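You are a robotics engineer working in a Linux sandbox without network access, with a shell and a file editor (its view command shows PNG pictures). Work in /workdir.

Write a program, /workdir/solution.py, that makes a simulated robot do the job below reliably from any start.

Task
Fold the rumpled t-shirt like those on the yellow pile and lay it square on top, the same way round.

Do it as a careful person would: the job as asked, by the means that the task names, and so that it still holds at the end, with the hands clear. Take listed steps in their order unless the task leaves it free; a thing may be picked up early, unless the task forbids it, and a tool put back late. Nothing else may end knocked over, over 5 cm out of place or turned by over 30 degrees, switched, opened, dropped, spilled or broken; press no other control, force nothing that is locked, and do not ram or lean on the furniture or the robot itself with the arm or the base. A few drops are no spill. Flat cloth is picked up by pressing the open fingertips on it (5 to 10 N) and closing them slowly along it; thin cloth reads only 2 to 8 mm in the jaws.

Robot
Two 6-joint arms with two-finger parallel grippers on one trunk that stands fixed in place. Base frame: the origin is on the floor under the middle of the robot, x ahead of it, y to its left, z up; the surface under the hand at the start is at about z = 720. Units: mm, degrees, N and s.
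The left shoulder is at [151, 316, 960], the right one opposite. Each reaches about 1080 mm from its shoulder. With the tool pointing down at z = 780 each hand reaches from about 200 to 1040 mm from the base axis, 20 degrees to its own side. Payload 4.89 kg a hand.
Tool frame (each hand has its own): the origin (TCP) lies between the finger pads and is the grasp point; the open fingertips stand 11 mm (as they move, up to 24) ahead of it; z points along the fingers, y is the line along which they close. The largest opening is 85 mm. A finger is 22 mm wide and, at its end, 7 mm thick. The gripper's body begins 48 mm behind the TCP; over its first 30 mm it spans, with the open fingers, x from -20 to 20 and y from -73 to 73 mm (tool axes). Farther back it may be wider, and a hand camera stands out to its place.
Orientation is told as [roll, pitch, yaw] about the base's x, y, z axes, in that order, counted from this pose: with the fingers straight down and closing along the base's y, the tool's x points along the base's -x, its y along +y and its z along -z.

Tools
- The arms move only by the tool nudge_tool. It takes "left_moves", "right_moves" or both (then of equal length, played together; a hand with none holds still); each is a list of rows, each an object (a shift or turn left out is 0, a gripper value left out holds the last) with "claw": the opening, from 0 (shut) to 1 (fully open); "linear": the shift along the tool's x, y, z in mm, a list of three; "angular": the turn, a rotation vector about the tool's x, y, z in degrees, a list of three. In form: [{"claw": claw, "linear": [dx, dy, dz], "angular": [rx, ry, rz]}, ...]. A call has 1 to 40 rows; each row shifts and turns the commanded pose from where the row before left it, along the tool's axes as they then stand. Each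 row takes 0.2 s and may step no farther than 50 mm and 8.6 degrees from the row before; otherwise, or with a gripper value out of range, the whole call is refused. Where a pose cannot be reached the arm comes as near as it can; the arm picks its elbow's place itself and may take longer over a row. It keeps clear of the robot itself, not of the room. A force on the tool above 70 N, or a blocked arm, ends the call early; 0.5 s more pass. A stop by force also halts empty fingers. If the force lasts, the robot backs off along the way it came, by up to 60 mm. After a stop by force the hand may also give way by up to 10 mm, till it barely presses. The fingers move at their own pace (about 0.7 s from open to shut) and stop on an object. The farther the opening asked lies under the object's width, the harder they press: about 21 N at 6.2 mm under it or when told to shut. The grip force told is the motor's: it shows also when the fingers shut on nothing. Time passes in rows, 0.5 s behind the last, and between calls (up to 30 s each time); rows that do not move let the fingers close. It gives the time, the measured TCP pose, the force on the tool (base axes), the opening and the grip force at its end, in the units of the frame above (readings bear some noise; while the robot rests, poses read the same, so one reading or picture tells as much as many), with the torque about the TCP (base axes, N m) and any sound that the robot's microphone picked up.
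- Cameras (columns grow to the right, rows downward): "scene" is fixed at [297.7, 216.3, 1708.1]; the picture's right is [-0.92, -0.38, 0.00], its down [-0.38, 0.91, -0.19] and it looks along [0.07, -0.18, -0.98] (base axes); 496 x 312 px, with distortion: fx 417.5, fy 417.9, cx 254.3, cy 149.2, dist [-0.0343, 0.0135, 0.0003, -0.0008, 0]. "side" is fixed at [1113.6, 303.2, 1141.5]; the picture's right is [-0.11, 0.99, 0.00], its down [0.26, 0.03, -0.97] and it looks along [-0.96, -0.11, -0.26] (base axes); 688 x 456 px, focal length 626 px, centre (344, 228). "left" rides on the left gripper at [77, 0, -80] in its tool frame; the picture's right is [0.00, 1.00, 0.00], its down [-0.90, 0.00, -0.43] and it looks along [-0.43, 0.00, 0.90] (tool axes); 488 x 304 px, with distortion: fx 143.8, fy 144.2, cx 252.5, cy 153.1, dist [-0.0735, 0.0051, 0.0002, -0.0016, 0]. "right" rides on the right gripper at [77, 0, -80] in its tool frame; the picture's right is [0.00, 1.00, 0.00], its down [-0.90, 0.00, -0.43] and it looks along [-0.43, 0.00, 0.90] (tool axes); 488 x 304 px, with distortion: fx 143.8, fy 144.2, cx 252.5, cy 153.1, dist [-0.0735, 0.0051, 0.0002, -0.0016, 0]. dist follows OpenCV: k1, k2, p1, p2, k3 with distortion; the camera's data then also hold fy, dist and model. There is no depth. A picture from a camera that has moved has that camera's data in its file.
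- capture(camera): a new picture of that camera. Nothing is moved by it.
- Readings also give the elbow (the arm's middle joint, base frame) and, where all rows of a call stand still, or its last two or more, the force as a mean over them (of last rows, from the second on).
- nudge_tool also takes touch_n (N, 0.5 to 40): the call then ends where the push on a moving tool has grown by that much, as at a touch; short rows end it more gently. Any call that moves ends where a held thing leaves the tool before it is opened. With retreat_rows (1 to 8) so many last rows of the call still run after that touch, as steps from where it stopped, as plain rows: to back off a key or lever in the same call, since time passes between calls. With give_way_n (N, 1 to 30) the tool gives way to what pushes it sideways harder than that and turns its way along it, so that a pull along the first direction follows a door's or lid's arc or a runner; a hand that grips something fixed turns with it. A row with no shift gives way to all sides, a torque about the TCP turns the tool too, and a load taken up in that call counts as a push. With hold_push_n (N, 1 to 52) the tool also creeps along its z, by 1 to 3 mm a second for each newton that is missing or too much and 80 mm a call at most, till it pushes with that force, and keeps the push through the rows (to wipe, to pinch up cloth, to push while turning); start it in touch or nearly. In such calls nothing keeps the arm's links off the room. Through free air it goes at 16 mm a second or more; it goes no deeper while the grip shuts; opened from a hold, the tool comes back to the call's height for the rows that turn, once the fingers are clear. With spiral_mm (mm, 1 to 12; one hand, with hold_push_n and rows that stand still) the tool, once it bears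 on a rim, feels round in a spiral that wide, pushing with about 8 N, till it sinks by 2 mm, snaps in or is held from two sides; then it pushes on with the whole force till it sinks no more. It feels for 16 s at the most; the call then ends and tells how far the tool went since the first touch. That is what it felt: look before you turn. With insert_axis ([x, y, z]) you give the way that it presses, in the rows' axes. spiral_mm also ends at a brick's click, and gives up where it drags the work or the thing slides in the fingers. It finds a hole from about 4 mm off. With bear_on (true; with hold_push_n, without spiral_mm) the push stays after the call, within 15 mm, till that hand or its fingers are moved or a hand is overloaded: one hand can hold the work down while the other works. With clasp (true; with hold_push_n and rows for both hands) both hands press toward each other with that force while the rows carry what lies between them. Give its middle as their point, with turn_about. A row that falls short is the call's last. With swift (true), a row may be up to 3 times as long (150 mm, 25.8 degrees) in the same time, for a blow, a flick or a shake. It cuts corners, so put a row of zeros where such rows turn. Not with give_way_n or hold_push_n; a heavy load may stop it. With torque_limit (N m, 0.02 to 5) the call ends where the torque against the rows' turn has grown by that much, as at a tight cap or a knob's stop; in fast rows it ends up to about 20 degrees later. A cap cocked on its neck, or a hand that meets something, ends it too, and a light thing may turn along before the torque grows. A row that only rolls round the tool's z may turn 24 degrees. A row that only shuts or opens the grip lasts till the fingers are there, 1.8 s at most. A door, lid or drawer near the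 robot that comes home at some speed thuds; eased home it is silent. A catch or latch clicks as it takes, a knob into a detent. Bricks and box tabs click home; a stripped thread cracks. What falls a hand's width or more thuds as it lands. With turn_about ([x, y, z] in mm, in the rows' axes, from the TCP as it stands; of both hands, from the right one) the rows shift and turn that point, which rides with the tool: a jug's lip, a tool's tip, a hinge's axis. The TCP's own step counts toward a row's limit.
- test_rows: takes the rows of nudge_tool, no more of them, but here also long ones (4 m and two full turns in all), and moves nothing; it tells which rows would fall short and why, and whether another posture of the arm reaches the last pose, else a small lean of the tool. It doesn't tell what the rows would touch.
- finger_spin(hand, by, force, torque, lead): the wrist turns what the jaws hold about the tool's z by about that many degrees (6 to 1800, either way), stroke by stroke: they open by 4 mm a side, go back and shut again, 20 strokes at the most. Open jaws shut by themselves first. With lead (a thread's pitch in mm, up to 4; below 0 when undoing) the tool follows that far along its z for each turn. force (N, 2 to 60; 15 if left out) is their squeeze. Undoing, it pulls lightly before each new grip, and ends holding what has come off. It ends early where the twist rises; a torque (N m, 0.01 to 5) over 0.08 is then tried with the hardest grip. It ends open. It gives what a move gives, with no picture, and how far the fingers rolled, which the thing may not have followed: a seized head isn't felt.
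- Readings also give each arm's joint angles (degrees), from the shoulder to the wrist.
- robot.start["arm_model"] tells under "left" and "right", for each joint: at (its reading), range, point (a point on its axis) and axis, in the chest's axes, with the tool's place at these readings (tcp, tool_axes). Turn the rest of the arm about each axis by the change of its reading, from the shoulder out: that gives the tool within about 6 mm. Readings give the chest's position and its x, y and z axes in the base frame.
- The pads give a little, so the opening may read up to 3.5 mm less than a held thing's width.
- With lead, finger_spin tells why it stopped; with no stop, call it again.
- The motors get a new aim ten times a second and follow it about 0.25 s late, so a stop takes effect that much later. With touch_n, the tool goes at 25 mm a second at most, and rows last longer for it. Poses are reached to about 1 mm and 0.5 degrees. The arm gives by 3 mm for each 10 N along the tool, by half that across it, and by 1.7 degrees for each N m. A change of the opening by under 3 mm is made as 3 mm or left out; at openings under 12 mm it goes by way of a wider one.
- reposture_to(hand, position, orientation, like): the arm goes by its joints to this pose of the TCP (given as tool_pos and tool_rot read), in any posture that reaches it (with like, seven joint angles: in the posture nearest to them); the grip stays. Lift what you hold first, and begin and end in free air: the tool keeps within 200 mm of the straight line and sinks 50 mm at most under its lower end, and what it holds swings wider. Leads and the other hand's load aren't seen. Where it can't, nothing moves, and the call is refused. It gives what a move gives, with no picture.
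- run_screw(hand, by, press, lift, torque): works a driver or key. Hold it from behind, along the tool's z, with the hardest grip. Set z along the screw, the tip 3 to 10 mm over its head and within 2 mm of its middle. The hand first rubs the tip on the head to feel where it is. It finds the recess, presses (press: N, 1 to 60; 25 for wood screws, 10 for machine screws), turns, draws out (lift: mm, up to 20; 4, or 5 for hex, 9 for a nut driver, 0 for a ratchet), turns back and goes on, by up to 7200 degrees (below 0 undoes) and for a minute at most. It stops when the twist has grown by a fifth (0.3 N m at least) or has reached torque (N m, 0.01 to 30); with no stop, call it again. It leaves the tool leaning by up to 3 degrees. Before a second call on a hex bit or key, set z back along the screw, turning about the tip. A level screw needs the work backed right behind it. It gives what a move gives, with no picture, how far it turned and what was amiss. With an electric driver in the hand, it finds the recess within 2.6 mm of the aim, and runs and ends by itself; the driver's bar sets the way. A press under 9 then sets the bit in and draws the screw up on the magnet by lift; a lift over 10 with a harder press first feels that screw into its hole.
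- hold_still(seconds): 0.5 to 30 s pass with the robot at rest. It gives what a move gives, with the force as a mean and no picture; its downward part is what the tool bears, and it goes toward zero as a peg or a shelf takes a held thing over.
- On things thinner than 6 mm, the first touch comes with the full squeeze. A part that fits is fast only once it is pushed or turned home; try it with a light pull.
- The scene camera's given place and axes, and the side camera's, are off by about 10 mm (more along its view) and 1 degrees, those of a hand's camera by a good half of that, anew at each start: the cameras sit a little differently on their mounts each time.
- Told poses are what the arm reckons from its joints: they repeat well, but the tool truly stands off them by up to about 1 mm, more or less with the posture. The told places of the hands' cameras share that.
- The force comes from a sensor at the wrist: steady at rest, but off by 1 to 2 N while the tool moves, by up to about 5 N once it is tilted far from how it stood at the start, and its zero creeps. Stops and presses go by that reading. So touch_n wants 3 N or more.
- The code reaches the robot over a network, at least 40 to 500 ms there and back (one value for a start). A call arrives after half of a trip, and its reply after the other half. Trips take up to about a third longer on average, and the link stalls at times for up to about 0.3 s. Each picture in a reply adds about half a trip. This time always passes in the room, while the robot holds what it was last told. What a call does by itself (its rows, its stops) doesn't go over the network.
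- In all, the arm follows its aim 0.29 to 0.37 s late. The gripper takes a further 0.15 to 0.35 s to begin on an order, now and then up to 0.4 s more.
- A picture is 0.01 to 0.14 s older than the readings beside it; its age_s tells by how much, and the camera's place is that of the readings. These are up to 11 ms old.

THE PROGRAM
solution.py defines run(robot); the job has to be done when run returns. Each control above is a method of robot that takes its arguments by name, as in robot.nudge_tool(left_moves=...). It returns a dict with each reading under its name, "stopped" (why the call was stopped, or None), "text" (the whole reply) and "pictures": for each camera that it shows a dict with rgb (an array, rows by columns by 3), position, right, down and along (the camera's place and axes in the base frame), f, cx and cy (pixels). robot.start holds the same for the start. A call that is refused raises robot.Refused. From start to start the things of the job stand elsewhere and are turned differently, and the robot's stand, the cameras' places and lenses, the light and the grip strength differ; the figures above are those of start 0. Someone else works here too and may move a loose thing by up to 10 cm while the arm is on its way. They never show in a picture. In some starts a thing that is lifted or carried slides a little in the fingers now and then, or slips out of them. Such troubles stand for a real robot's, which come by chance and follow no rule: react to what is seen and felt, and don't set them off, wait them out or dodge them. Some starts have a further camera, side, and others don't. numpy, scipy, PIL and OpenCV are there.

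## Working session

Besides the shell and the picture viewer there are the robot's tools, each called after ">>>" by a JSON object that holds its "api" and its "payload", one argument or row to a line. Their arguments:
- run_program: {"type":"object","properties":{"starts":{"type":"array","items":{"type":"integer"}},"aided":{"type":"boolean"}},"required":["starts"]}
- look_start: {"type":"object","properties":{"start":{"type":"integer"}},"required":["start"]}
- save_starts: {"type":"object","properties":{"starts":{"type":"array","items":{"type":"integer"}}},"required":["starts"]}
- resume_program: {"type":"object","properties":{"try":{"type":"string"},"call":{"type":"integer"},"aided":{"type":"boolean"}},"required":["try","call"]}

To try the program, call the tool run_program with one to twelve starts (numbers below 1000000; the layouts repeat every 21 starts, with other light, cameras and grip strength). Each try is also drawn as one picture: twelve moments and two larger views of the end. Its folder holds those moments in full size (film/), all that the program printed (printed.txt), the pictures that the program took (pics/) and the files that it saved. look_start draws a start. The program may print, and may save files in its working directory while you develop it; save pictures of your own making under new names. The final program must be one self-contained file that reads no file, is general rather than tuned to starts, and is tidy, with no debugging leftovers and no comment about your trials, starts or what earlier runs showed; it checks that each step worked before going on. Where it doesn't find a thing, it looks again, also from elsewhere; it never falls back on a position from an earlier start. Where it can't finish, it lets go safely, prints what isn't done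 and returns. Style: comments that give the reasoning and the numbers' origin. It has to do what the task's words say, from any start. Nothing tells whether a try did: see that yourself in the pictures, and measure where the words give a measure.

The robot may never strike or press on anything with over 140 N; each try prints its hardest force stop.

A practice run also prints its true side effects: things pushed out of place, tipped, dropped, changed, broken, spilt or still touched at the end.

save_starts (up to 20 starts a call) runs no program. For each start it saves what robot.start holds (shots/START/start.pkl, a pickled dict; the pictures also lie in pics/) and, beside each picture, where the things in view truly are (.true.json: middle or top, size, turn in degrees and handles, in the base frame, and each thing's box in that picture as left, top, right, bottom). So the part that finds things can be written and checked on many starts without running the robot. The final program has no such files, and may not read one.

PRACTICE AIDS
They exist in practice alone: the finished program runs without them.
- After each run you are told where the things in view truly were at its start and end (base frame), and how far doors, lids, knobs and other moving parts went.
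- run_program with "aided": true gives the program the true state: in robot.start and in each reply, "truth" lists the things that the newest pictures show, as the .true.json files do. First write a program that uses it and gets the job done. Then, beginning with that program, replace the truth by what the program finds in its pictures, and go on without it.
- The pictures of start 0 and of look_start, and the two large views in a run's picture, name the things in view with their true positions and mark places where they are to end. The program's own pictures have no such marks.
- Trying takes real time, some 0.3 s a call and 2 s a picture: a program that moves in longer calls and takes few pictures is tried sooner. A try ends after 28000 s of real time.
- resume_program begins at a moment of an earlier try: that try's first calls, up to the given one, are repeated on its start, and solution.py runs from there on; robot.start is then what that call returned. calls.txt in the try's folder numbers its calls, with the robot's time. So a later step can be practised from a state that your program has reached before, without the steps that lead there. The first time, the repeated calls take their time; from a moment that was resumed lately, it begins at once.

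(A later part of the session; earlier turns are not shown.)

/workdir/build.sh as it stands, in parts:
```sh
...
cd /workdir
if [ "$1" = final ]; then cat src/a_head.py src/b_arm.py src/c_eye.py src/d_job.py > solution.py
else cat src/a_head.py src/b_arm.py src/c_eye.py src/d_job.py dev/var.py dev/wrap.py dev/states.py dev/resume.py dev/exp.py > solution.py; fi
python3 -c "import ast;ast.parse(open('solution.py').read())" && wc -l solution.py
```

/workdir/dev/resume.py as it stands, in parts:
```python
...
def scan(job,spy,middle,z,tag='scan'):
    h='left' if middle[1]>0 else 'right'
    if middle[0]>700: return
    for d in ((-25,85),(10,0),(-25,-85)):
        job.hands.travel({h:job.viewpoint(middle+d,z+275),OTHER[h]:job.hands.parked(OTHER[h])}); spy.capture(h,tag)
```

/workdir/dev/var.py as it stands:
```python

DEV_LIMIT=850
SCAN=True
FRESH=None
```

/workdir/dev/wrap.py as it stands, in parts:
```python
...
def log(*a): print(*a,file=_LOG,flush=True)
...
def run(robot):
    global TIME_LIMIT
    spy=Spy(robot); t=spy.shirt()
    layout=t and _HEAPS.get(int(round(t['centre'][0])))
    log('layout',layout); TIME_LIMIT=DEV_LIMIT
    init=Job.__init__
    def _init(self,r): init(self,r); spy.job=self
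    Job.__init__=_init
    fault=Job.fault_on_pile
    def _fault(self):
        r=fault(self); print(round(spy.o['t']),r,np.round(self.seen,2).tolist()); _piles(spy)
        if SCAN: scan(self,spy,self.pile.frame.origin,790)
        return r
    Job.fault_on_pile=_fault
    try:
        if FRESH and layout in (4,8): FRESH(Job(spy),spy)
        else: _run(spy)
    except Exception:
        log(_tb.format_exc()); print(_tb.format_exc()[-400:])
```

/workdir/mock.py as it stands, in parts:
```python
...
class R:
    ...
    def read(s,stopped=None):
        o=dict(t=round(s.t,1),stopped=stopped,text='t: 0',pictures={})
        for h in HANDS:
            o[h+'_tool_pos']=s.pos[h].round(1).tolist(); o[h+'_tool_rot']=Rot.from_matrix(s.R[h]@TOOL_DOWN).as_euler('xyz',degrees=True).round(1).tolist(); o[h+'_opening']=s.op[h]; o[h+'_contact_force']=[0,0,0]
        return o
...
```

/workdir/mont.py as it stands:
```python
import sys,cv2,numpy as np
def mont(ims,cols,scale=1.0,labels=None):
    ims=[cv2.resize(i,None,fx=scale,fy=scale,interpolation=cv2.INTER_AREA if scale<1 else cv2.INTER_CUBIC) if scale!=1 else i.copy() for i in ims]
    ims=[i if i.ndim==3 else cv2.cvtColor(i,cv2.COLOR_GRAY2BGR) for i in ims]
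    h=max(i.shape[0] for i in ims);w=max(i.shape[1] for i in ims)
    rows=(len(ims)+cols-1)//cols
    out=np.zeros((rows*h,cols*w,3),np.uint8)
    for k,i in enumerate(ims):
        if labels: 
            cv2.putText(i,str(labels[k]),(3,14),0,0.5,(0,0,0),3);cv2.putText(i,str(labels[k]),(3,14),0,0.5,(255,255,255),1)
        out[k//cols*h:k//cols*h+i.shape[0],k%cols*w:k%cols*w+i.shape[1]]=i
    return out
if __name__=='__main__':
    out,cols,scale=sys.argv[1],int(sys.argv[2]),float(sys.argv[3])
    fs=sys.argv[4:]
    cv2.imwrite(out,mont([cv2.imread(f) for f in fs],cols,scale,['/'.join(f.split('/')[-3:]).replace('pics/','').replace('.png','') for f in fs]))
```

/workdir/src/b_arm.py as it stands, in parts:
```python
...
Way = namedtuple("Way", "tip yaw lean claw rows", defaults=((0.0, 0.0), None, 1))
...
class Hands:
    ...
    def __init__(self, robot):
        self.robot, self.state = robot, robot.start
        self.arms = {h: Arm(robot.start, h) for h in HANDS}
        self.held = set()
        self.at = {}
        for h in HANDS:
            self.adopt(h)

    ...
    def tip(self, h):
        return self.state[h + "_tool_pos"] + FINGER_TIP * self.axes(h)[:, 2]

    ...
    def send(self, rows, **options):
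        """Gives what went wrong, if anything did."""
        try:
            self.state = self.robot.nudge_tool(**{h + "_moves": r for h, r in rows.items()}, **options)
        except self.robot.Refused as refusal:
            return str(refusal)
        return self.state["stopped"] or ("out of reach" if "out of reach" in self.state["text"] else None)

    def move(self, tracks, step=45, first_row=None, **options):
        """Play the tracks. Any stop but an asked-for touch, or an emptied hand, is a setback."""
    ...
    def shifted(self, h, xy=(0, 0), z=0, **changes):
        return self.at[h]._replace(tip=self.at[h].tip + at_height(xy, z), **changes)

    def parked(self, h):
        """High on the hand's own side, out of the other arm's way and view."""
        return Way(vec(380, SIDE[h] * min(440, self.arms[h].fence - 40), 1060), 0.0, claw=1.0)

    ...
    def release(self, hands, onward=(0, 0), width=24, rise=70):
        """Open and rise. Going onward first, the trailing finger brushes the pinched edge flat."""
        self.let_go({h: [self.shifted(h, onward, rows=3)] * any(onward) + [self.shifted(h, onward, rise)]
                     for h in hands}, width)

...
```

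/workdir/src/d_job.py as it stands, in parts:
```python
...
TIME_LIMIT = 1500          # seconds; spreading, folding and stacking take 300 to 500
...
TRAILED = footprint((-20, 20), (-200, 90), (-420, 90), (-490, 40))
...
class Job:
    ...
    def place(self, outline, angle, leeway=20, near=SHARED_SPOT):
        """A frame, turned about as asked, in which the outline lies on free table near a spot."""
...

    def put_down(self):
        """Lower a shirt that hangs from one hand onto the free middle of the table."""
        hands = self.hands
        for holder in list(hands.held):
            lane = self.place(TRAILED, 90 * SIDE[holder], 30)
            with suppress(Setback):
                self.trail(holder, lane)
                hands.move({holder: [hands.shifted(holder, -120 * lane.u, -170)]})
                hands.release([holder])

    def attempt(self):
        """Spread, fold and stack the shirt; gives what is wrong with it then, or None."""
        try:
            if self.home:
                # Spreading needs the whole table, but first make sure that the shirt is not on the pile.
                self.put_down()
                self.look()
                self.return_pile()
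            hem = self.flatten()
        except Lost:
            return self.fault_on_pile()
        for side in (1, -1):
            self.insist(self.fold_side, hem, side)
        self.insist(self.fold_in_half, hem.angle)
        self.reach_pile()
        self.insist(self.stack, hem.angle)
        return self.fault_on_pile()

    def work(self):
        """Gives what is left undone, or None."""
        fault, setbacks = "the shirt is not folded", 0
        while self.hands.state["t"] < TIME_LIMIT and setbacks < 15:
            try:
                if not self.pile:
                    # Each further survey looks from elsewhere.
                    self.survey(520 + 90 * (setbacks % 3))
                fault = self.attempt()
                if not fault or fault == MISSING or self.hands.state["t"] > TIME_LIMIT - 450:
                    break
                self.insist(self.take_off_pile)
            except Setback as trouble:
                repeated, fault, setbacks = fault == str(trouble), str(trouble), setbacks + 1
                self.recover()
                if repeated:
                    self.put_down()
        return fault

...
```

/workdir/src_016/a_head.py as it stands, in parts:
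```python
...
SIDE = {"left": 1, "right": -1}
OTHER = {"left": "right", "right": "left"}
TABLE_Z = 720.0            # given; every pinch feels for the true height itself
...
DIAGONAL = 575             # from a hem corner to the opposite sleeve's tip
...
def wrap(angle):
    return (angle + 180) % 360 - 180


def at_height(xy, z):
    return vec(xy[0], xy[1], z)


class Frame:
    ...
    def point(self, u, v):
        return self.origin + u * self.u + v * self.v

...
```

View /workdir/tmp/a.png

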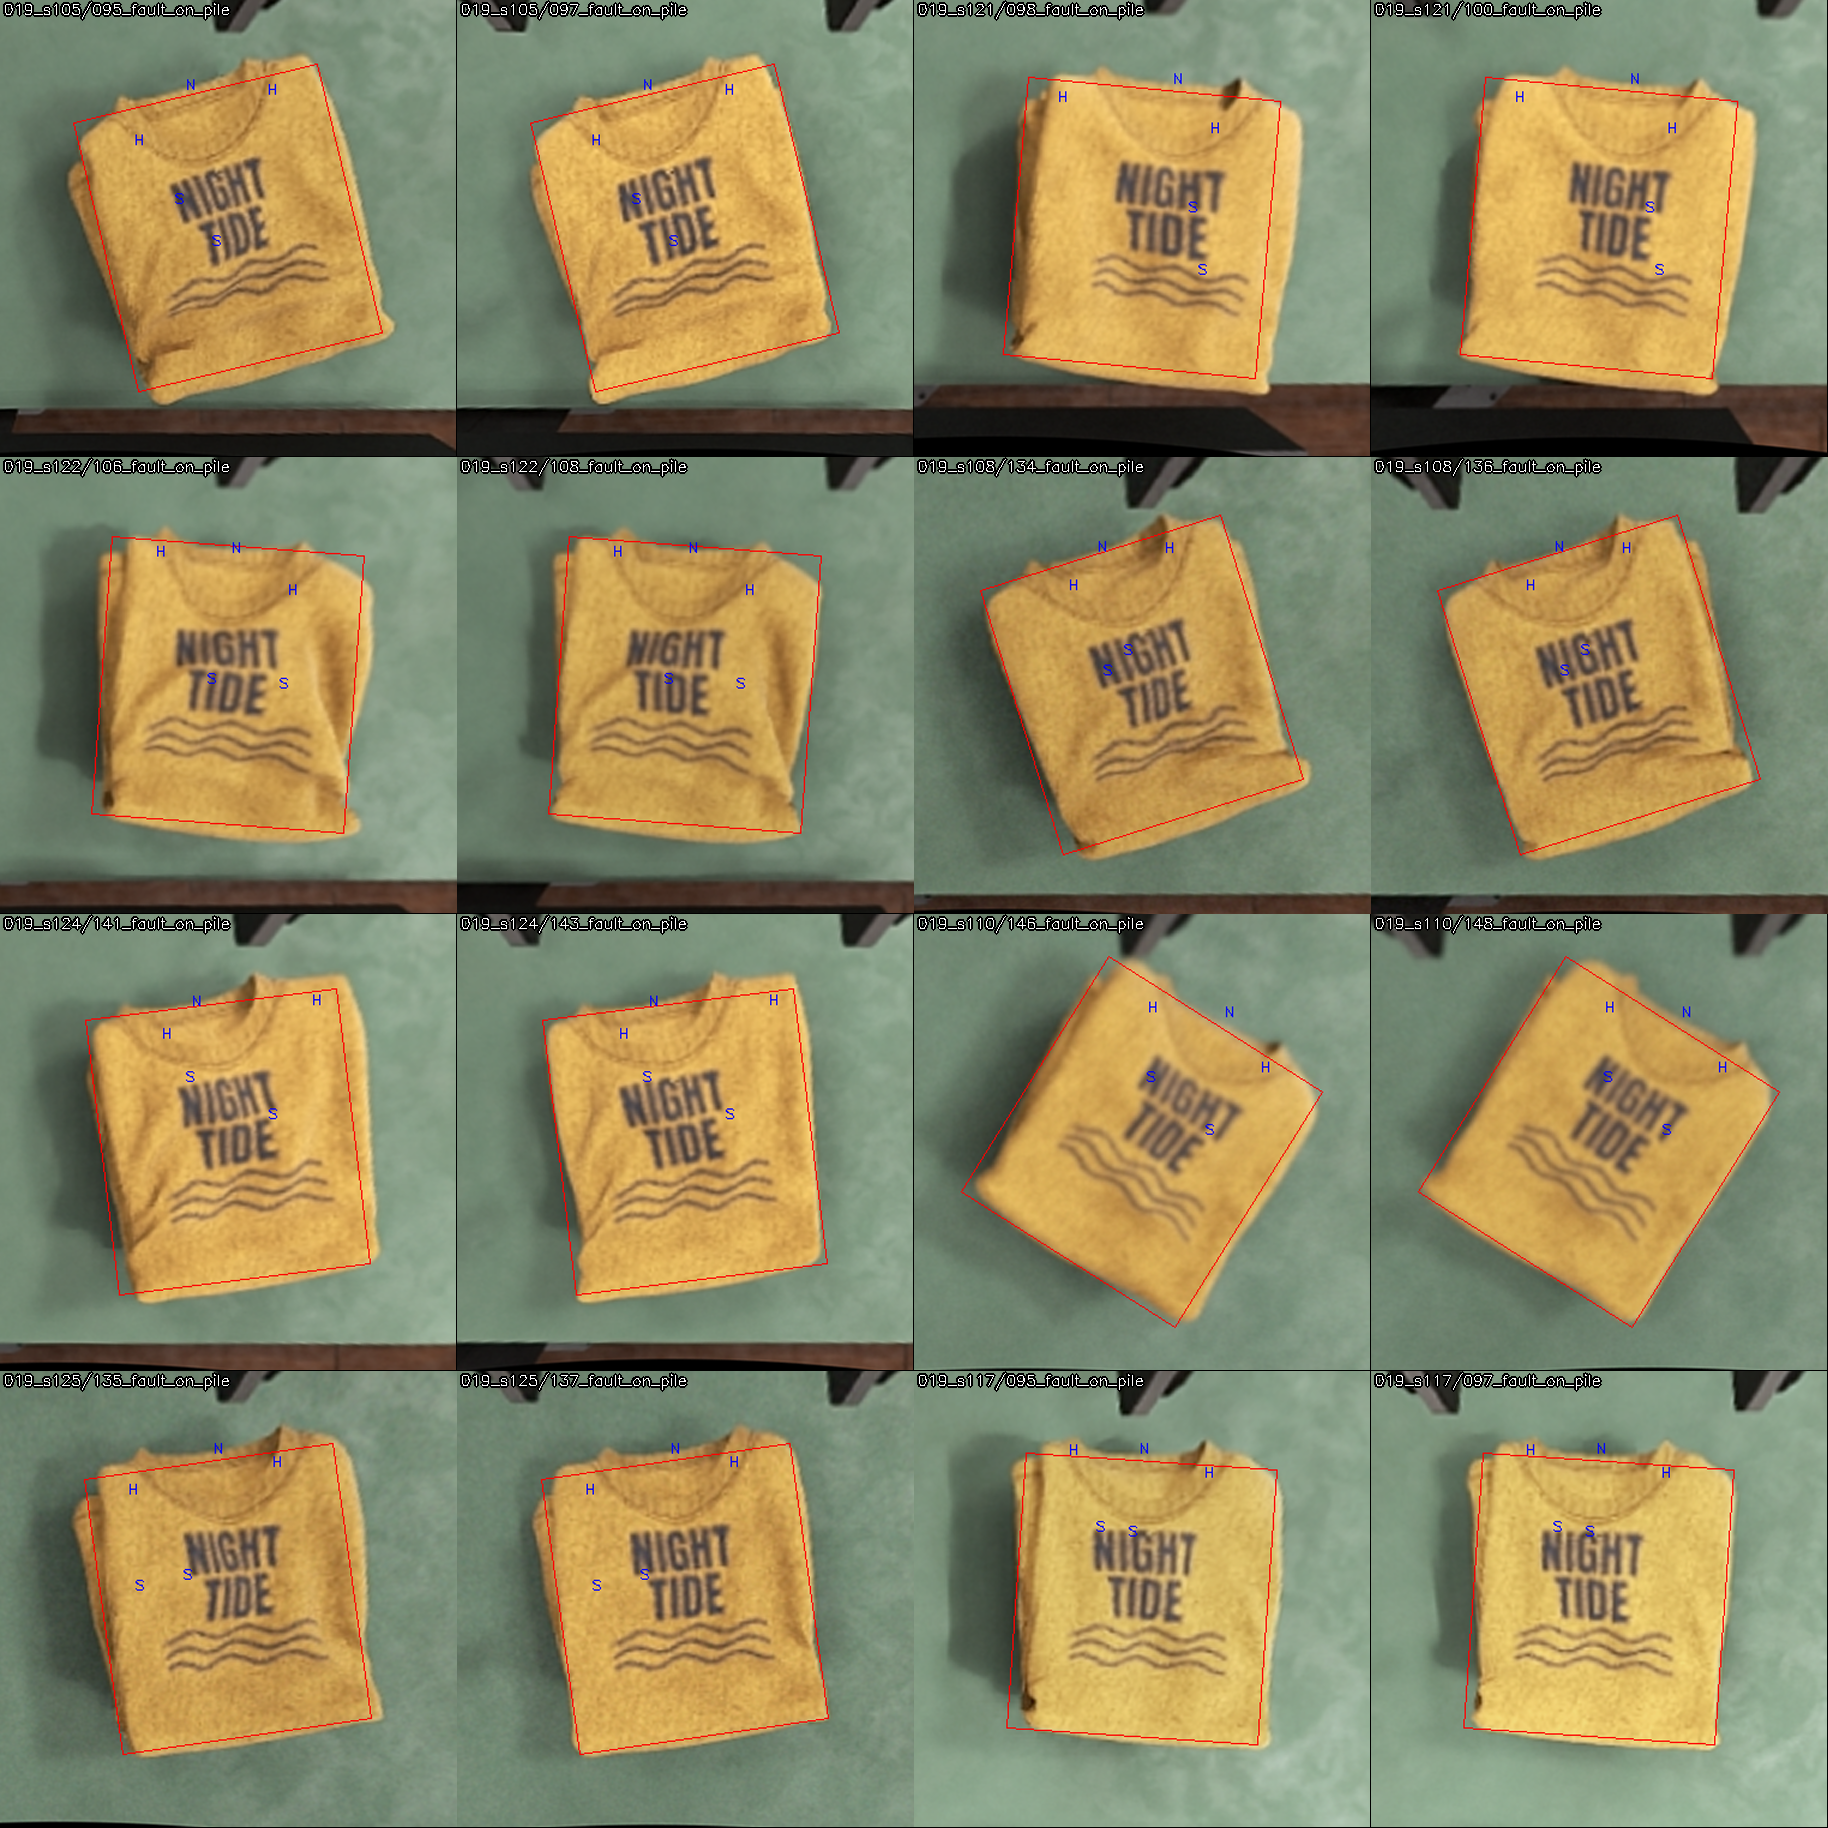

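```bash
cd /workdir; cat hmap.py | head -50; python3 hmap.py tmp/a.png runs/019_start{105,121,122,108,124,110,125,117}:scan
```

```text
# usage: hmap.py out dir:tag ...   height maps from triples of views
import sys,pickle,glob,cv2,numpy as np
exec(''.join(open('/workdir/src/'+f).read() for f in('a_head.py','b_arm.py','c_eye.py')))
from mont import mont
def hmap(fs):
    ds=[pickle.load(open(f,'rb')) for f in fs]; d=ds[1]
    t=[x for x in d.get('truth') or [] if x['name']=='tour t-shirt']
    P=Folded(Frame(*d['pile'][:2]),*d['pile'][2:])
    c=vec(*t[0]['centre'][:2]) if t else P.frame.origin; on=np.linalg.norm(c-P.frame.origin)<100
    fr=P.frame if on else Frame(c,0); z0=782 if on else 720
    u,v=np.meshgrid(np.arange(160,-160,-1.),np.arange(150,-150,-1.),indexing='ij'); pl=fr.origin+u[...,None]*fr.u+v[...,None]*fr.v
    zs=np.arange(z0-(30 if on else 4),z0+62,1.5); cost=[]; cols=[]
    G=lambda a,s:cv2.GaussianBlur(a,(0,0),s)
    for z in zs:
        tv=[top_view(x['p'],z,pl) for x in ds]; g=[np.log(x[...,0].clip(1,255)+x[...,1].clip(1,255)+20) for x in tv]; g=[G(x,.8)-G(x,7) for x in g]
        n=[x/np.sqrt(G(x*x,5)+1e-5) for x in g]
        cost.append(sum(G(n[a]*n[b],6) for a in range(len(n)) for b in range(a))); cols.append(tv[1])
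    k=np.argmax(cost,0); H=cv2.medianBlur(zs[k].astype(np.float32),5)-z0
    rgb=np.take_along_axis(np.array(cols),k[None,...,None],0)[0]
    mask=opened(is_cloth(top_view(d['p'],z0+10,pl)),5); inner=cv2.erode(mask.astype(np.uint8),np.ones((17,17),np.uint8))>0
    im=cv2.applyColorMap((H.clip(0,50)*5).astype(np.uint8),cv2.COLORMAP_TURBO); im[~mask]=0
    pic=top_view(d['p'],z0+12,pl).clip(0,255).astype(np.uint8)[...,::-1].copy()
    if on:
        for x in(im,pic): cv2.rectangle(x,(150-107,160-122),(150+107,160+122),(255,255,255),1)
    print(fs[1],'top',t and t[0]['top_z']-z0,'pct5,50,90,98',np.percentile(H[inner],[5,50,90,98]).round(),'std',H[inner].std().round(1))
    return np.vstack([pic,im])
ims=[];labs=[]
for a in sys.argv[2:]:
    d,tag=a.split(':'); fs=sorted(glob.glob(f'runs/{d}/look_*_{tag}_*.pkl'))
    for i in range(0,len(fs)-2,3): ims.append(hmap(fs[i:i+3])); labs.append(d+' '+tag)
cv2.imwrite(sys.argv[1],mont(ims,min(len(ims),6),1.3 if len(ims)<5 else 1,labs))Traceback (most recent call last):
  File "/workdir/hmap.py", line 31, in <module>
    cv2.imwrite(sys.argv[1],mont(ims,min(len(ims),6),1.3 if len(ims)<5 else 1,labs))
                            ~~~~^^^^^^^^^^^^^^^^^^^^^^^^^^^^^^^^^^^^^^^^^^^^^^^^^^^
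  File "/workdir/mont.py", line 5, in mont
    h=max(i.shape[0] for i in ims);w=max(i.shape[1] for i in ims)
ValueError: max() iterable argument is empty
```

View /workdir/tmp/a.png

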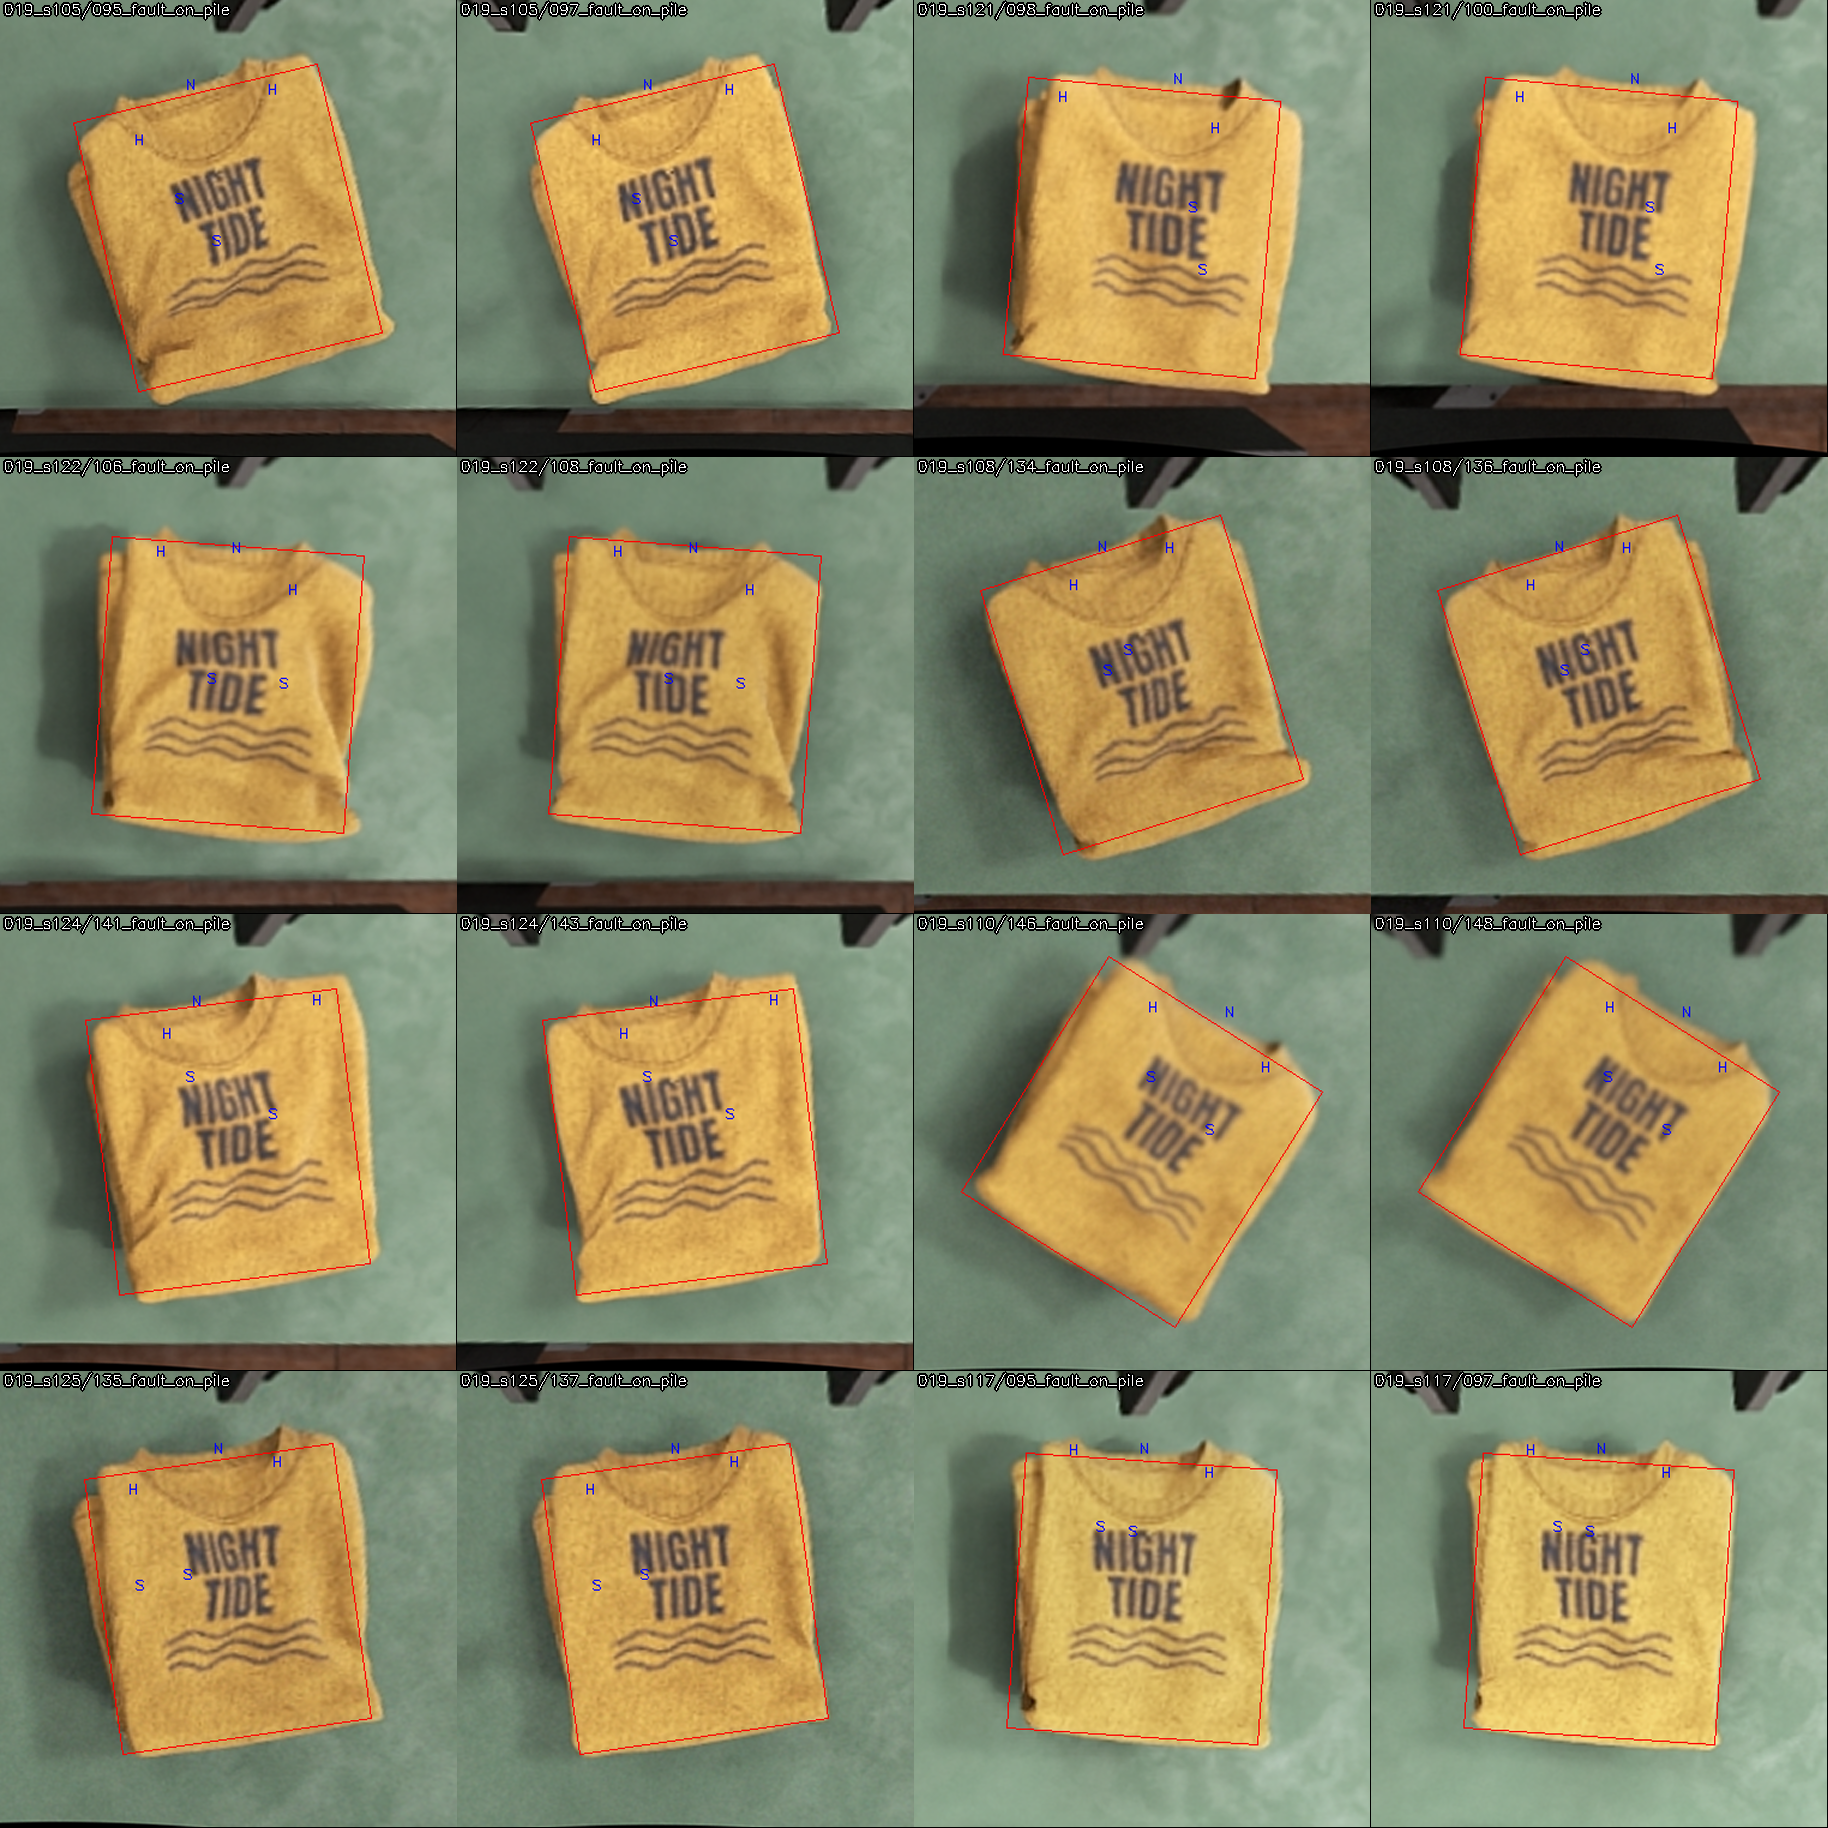

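```bash
cd /workdir; sed -i 's/min(len(ims),6)/min(len(ims),4 if len(ims)==8 else 6)/' hmap.py; python3 hmap.py tmp/b.png 019_start{105,121,122,108,124,110,125,117}:scan
```

```text
runs/019_start105/look_101_scan_right.pkl top 41.0 pct5,50,90,98 [ 9. 24. 33. 42.] std 8.1
runs/019_start121/look_104_scan_right.pkl top 35.0 pct5,50,90,98 [10. 24. 30. 44.] std 7.9
runs/019_start122/look_112_scan_right.pkl top 41.0 pct5,50,90,98 [10. 26. 36. 46.] std 8.7
runs/019_start108/look_140_scan_right.pkl top 39.0 pct5,50,90,98 [15. 24. 30. 42.] std 6.3
runs/019_start124/look_147_scan_right.pkl top 38.0 pct5,50,90,98 [18. 27. 32. 45.] std 6.1
runs/019_start110/look_152_scan_right.pkl top 37.0 pct5,50,90,98 [14. 24. 30. 39.] std 6.0
runs/019_start125/look_141_scan_right.pkl top 36.0 pct5,50,90,98 [12. 24. 30. 36.] std 6.6
runs/019_start117/look_101_scan_right.pkl top 30.0 pct5,50,90,98 [16. 22. 27. 39.] std 4.7
```

View /workdir/tmp/b.png

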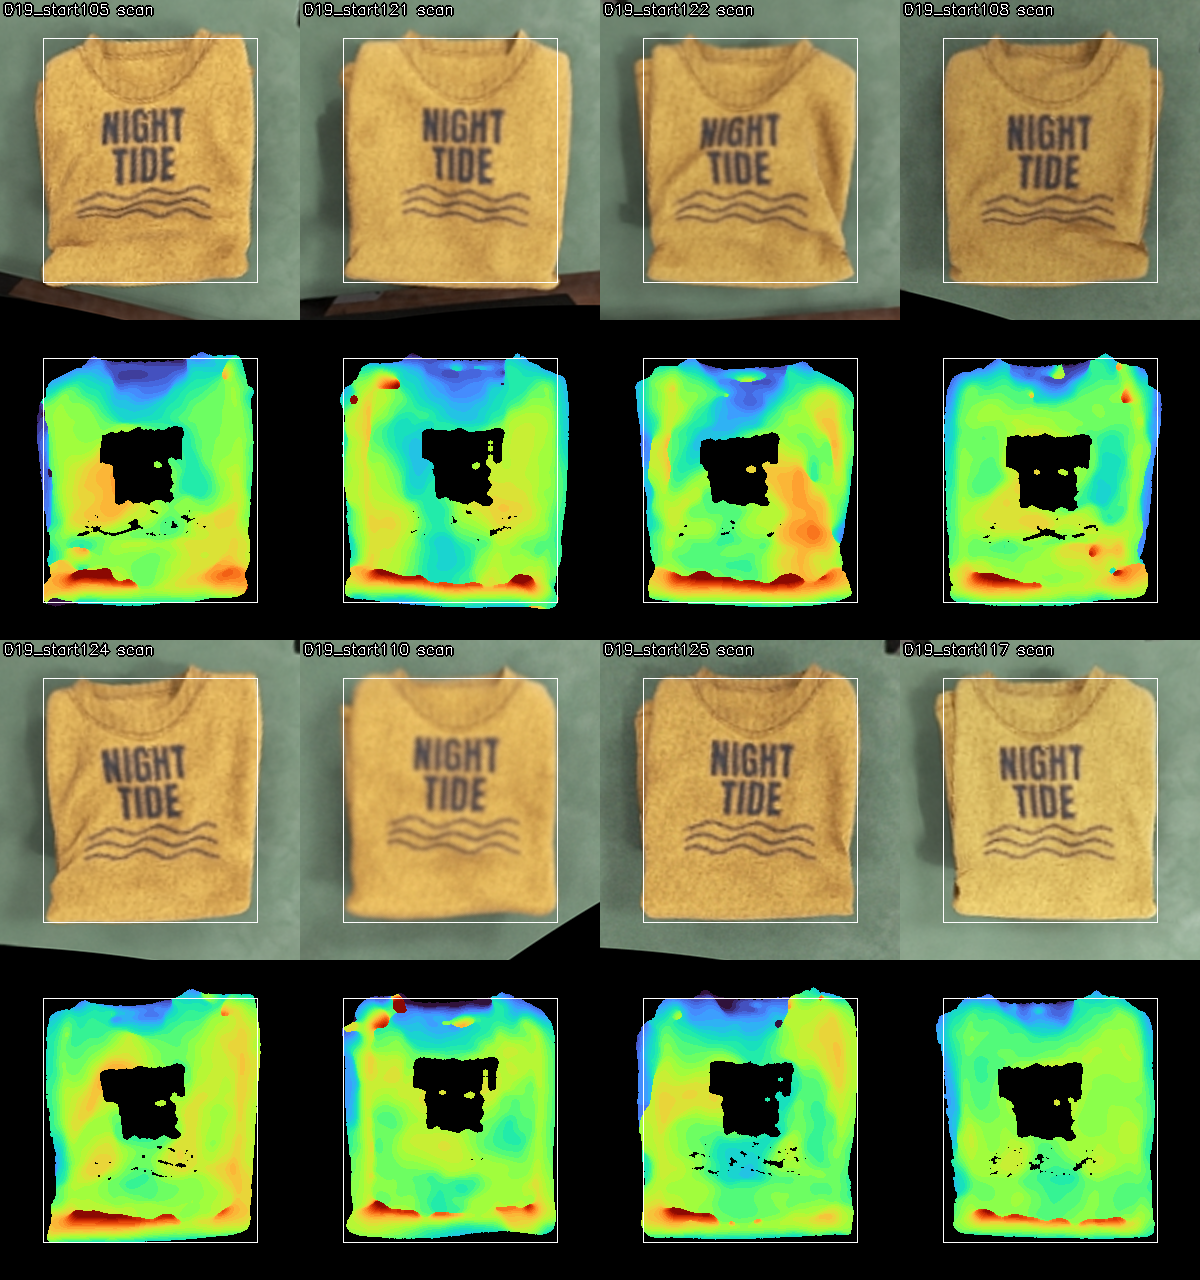

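```bash
cd /workdir; python3 - <<'E'
import glob,re,numpy as np
n=0
for f in sorted(glob.glob('runs/0*/log.txt')):
    t=open(f).read()
    a=re.search(r"<survey>.*'pile', '\[(-?\d+),(-?\d+)\]'",t); b=re.findall(r"<check_pile> \('\[(-?\d+),(-?\d+)\]'",t)
    looks=re.findall(r"LOOK \w+ (\w+) (\[\[.*\]\])",t)
    k=t.find('pinch['); pre=set(re.findall(r"LOOK \w+ \w+ (\[\[.*\]\])",t[:k]))
    if a and b:
        n+=1; d=np.hypot(int(a[1])-int(b[0][0]),int(a[2])-int(b[0][1]))
        if d>6 or len(pre)>1: print(f,d,len(pre))
print(n)
E
python3 v.py tmp/a.png 6 0.62 o runs/019_start110/look_*_take_trailing_end_*.pkl runs/019_start108/look_*_take_trailing_end_*.pkl runs/019_start125/look_*_take_trailing_end_*.pkl; grep -h "LOOK\|tauten>" runs/019_start110/log.txt | sed -n 11,32p | cut -c1-150
```

```text
29
#18 LOOK left flatten [[416,127,722],[426,220,722],[551,192,721],[361,171,721],[540,270,727]] 0.17 856.0
#23 LOOK right take_trailing_end [[536,288,722],[499,67,721],[523,58,721],[535,335,892],[603,231,723]] 0.2 961.0
  <tauten> 457
#33 LOOK left take_trailing_end [[537,-22,768],[553,-177,903],[558,-119,721],[649,92,721],[559,75,730]] 0.22 955.0
  <tauten> 516
#43 LOOK right take_trailing_end [[533,164,733],[490,66,721],[584,29,730],[530,334,939],[522,260,721]] 0.26 966.0
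  <tauten> 497
#53 LOOK left take_trailing_end [[557,0,738],[563,-180,900],[545,-150,723],[647,102,721],[547,11,722]] 0.22 959.0
  <tauten> 514
#63 LOOK right take_trailing_end [[556,106,737],[485,18,723],[566,26,727],[541,324,941],[523,218,722]] 0.23 959.0
  <tauten> 485
#73 LOOK left take_trailing_end [[528,-28,733],[551,-190,923],[548,-219,721],[669,74,724],[524,-45,728]] 0.2 961.0
  <tauten> 482
#85 LOOK right take_trailing_end [[490,166,722],[596,-66,722],[539,-29,721],[544,324,943],[555,199,724]] 0.26 959.0
  <tauten> 565
#94 LOOK left flatten [[554,2,729],[741,-237,728],[435,-87,724],[757,302,721],[512,184,729]] 0.63 744.0
  <tauten> 523
#103 LOOK left flatten [[408,192,729],[397,-142,722],[721,-228,731],[725,291,721],[631,37,726]] 0.69 745.0
  <tauten> 346
#113 LOOK left flatten [[788,228,726],[797,-97,740],[432,-202,726],[406,296,726],[329,35,722]] 0.95 749.0
#115 LOOK left fold_side [[788,228,726],[797,-97,740],[432,-202,726],[406,296,726],[329,35,722]] 0.95 749.0
#122 LOOK left fold_side [[794,223,726],[791,39,727],[417,77,746],[413,296,726],[334,47,722]] 0.72 751.0
```

View /workdir/tmp/a.png

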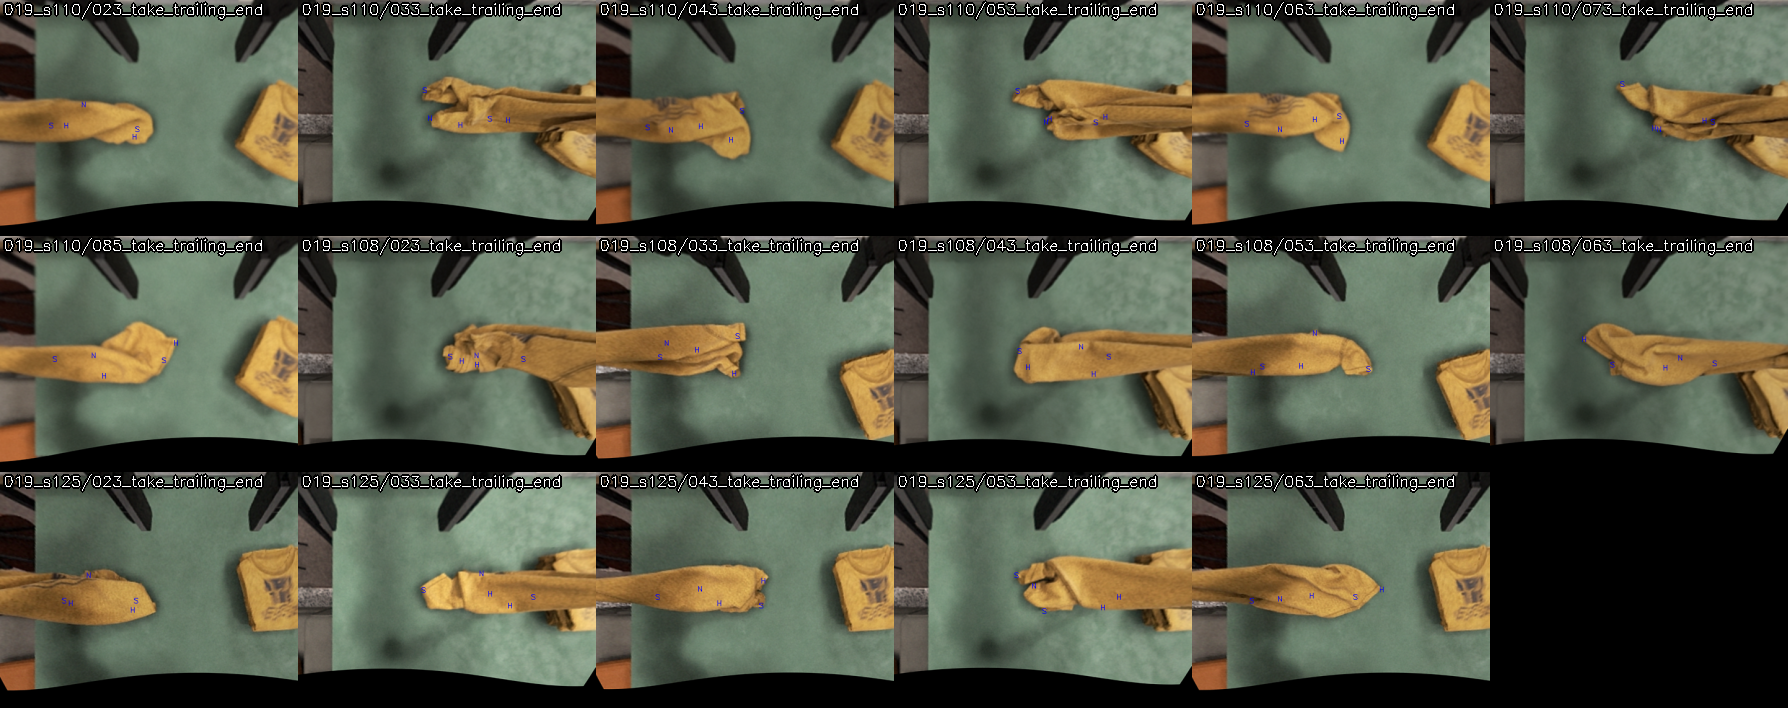

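```bash
cd /workdir; python3 - <<'E'
p='src/d_job.py'; s=open(p).read()
def rep(a,b):
    global s
    assert s.count(a)==1,(s.count(a),a); s=s.replace(a,b)
a=s.index('    def put_down'); b=s.index('    def attempt(')
s=s[:a]+'''    def put_down(self):
        """Lower a shirt that hangs from one hand onto the free middle of the table."""
        hands = self.hands
        for holder in list(hands.held):
            lane = self.place(TRAILED, 90 * SIDE[holder], 30)
            self.shirt_at = lane.point(-220, 0)
            track = [hands.shifted(holder, z=max(0, 950 - hands.at[holder].tip[2]))]
            track += [Way(at_height(lane.point(u, 0), TABLE_Z + z), -45 * SIDE[holder])
                      for u, z in ((-280, DIAGONAL - 100), (-160, 50))]
            with suppress(Setback):
                hands.move({holder: track, OTHER[holder]: [hands.parked(OTHER[holder])]})
                hands.release([holder])

'''+s[b:]
rep('''        while self.hands.state["t"] < TIME_LIMIT and setbacks < 15:
''','''        while self.hands.state["t"] < TIME_LIMIT and setbacks < 15 and self.hands.bumps < 3:
''')
open(p,'w').write(s)
p='src/b_arm.py'; s=open(p).read()
rep('''        self.held = set()
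        self.at = {}
''','''        self.held = set()
        self.bumps = 0         # calls that ended against something
        self.at = {}
''')
rep('''            return str(refusal)
''','''            return str(refusal)
        self.bumps += any(sign in (self.state["stopped"] or "") for sign in ("blocked", "passed its limit"))
''')
open(p,'w').write(s)
p='dev/wrap.py'; s=open(p).read()
rep("        if SCAN: scan(","        if layout in REDO and not r and not redone: redone.append(1); return 'forced redo'\n        if SCAN: scan(")
rep("    fault=Job.fault_on_pile\n","    fault=Job.fault_on_pile; redone=[]\n")
open(p,'w').write(s)
E
sed -i '/^FRESH=fence_test/d' dev/exp.py; echo "REDO=(1,6,10)" >> dev/var.py; sed -i 's/DEV_LIMIT=850/DEV_LIMIT=950/' dev/var.py; ./build.sh; bash mockall.sh 1 1; sed -n '/fault_on_pile>/,$p' tmp/mock/log.txt | head -20 | cut -c1-200
```

```text
1624 solution.py
== 1 1
242 None [26.0, 1.0, 0.94, -0.11, -0.09, 0.0, 1.36, 1.09, 1.26, 0.95]
470 None [26.0, 1.0, 0.95, 0.1, 0.08, 0.0, 1.58, 1.29, 1.21, 0.97]
cpu 18.9 t 477
301 298 253 199 199 151 151 89 55 68 54 261 253 199 199 67 67 72 72 89 56 68 55  ([735,90], 0) ([540,325], 90) ([540,-185], -90) ([725,70], 0) ([758,90], 0) ([734,75], 5) ([540,-185], -90) ([725,70], 0) ([540,288], 90) ([758,90], 0)
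  <fault_on_pile> (None, 'h,agree,match,along,across,angle,collar,foot,left,right', [26.0, 1.0, 0.94, -0.11, -0.09, 0.0, 1.36, 1.09, 1.26, 0.95])
PILE []
#99 view_over.travel.move[1] t=242.9 w=12  l:[380,440,1084][0,0,0] o85.0 F[0,0,0] r:[542,-341,988][0,10,0] o85.0 F[0,0,0]
#100 LOOK right pile_outline   
  <assign> (261, {'right': ('[470,-341,794]', -91, '[470,-341,794]')})
#101 pinch.travel.move[12] t=246.4 w=12  r:[470,-341,918][0,0,-91] o42.0 F[0,0,0]
#102 take.pinch.move[3] t=247.8 w=12  r:[470,-341,818][0,0,-91] o42.0 F[0,0,0]
#103 take_off_pile.take.pinch[8] t=254.2 w=12  r:[470,-341,818][0,0,-91] o2.0 F[0,0,0]
#104 insist.take_off_pile.move[10] t=257.0 w=12  r:[470,-341,1258][0,0,-91] o2.0 F[0,0,0]
  <place> ('[734,75]', 5)
  <place> ('[540,-185]', -90)
#105 stretch_out.trail.move[37] t=265.2 w=12  l:[612,255,1008][0,10,0] o85.0 F[0,0,0] r:[540,-185,964][0,0,45] o2.0 F[0,0,0]
#106 LOOK left take_trailing_end   
  <assign> (253, {'left': ('[539,248,724]', -90, '[539,248,724]')})
#107 pinch.travel.move[12] t=268.7 w=12  l:[539,248,848][0,0,-90] o44.00000000000001 F[0,0,0]
#108 take.pinch.move[3] t=270.1 w=12  l:[539,248,748][0,0,-90] o44.00000000000001 F[0,0,0]
#109 take_tip.take.pinch[8] t=276.5 w=12  l:[539,248,748][0,0,-90] o2.0 F[0,0,0]
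#110 flatten.stretch_out.move[12] t=279.7 w=12  l:[314,282,1129][0,0,-90] o2.0 F[0,0,0] r:[357,-201,1129][0,0,90] o2.0 F[0,0,0]
#111 stretch_out.tauten.move[1] t=280.7 w=12 the force on the tool changed by as much as was asked l:[310,332,1129][0,0,-90] o2.0 F[0,0,0] r:[361,-251,1129][0,0,90] o2.0 F[0,0,0]
#112 stretch_out.tauten.move[1] t=281.7 w=12  l:[311,326,1129][0,0,-90] o2.0 F[0,0,0] r:[361,-245,1129][0,0,90] o2.0 F[0,0,0]
```

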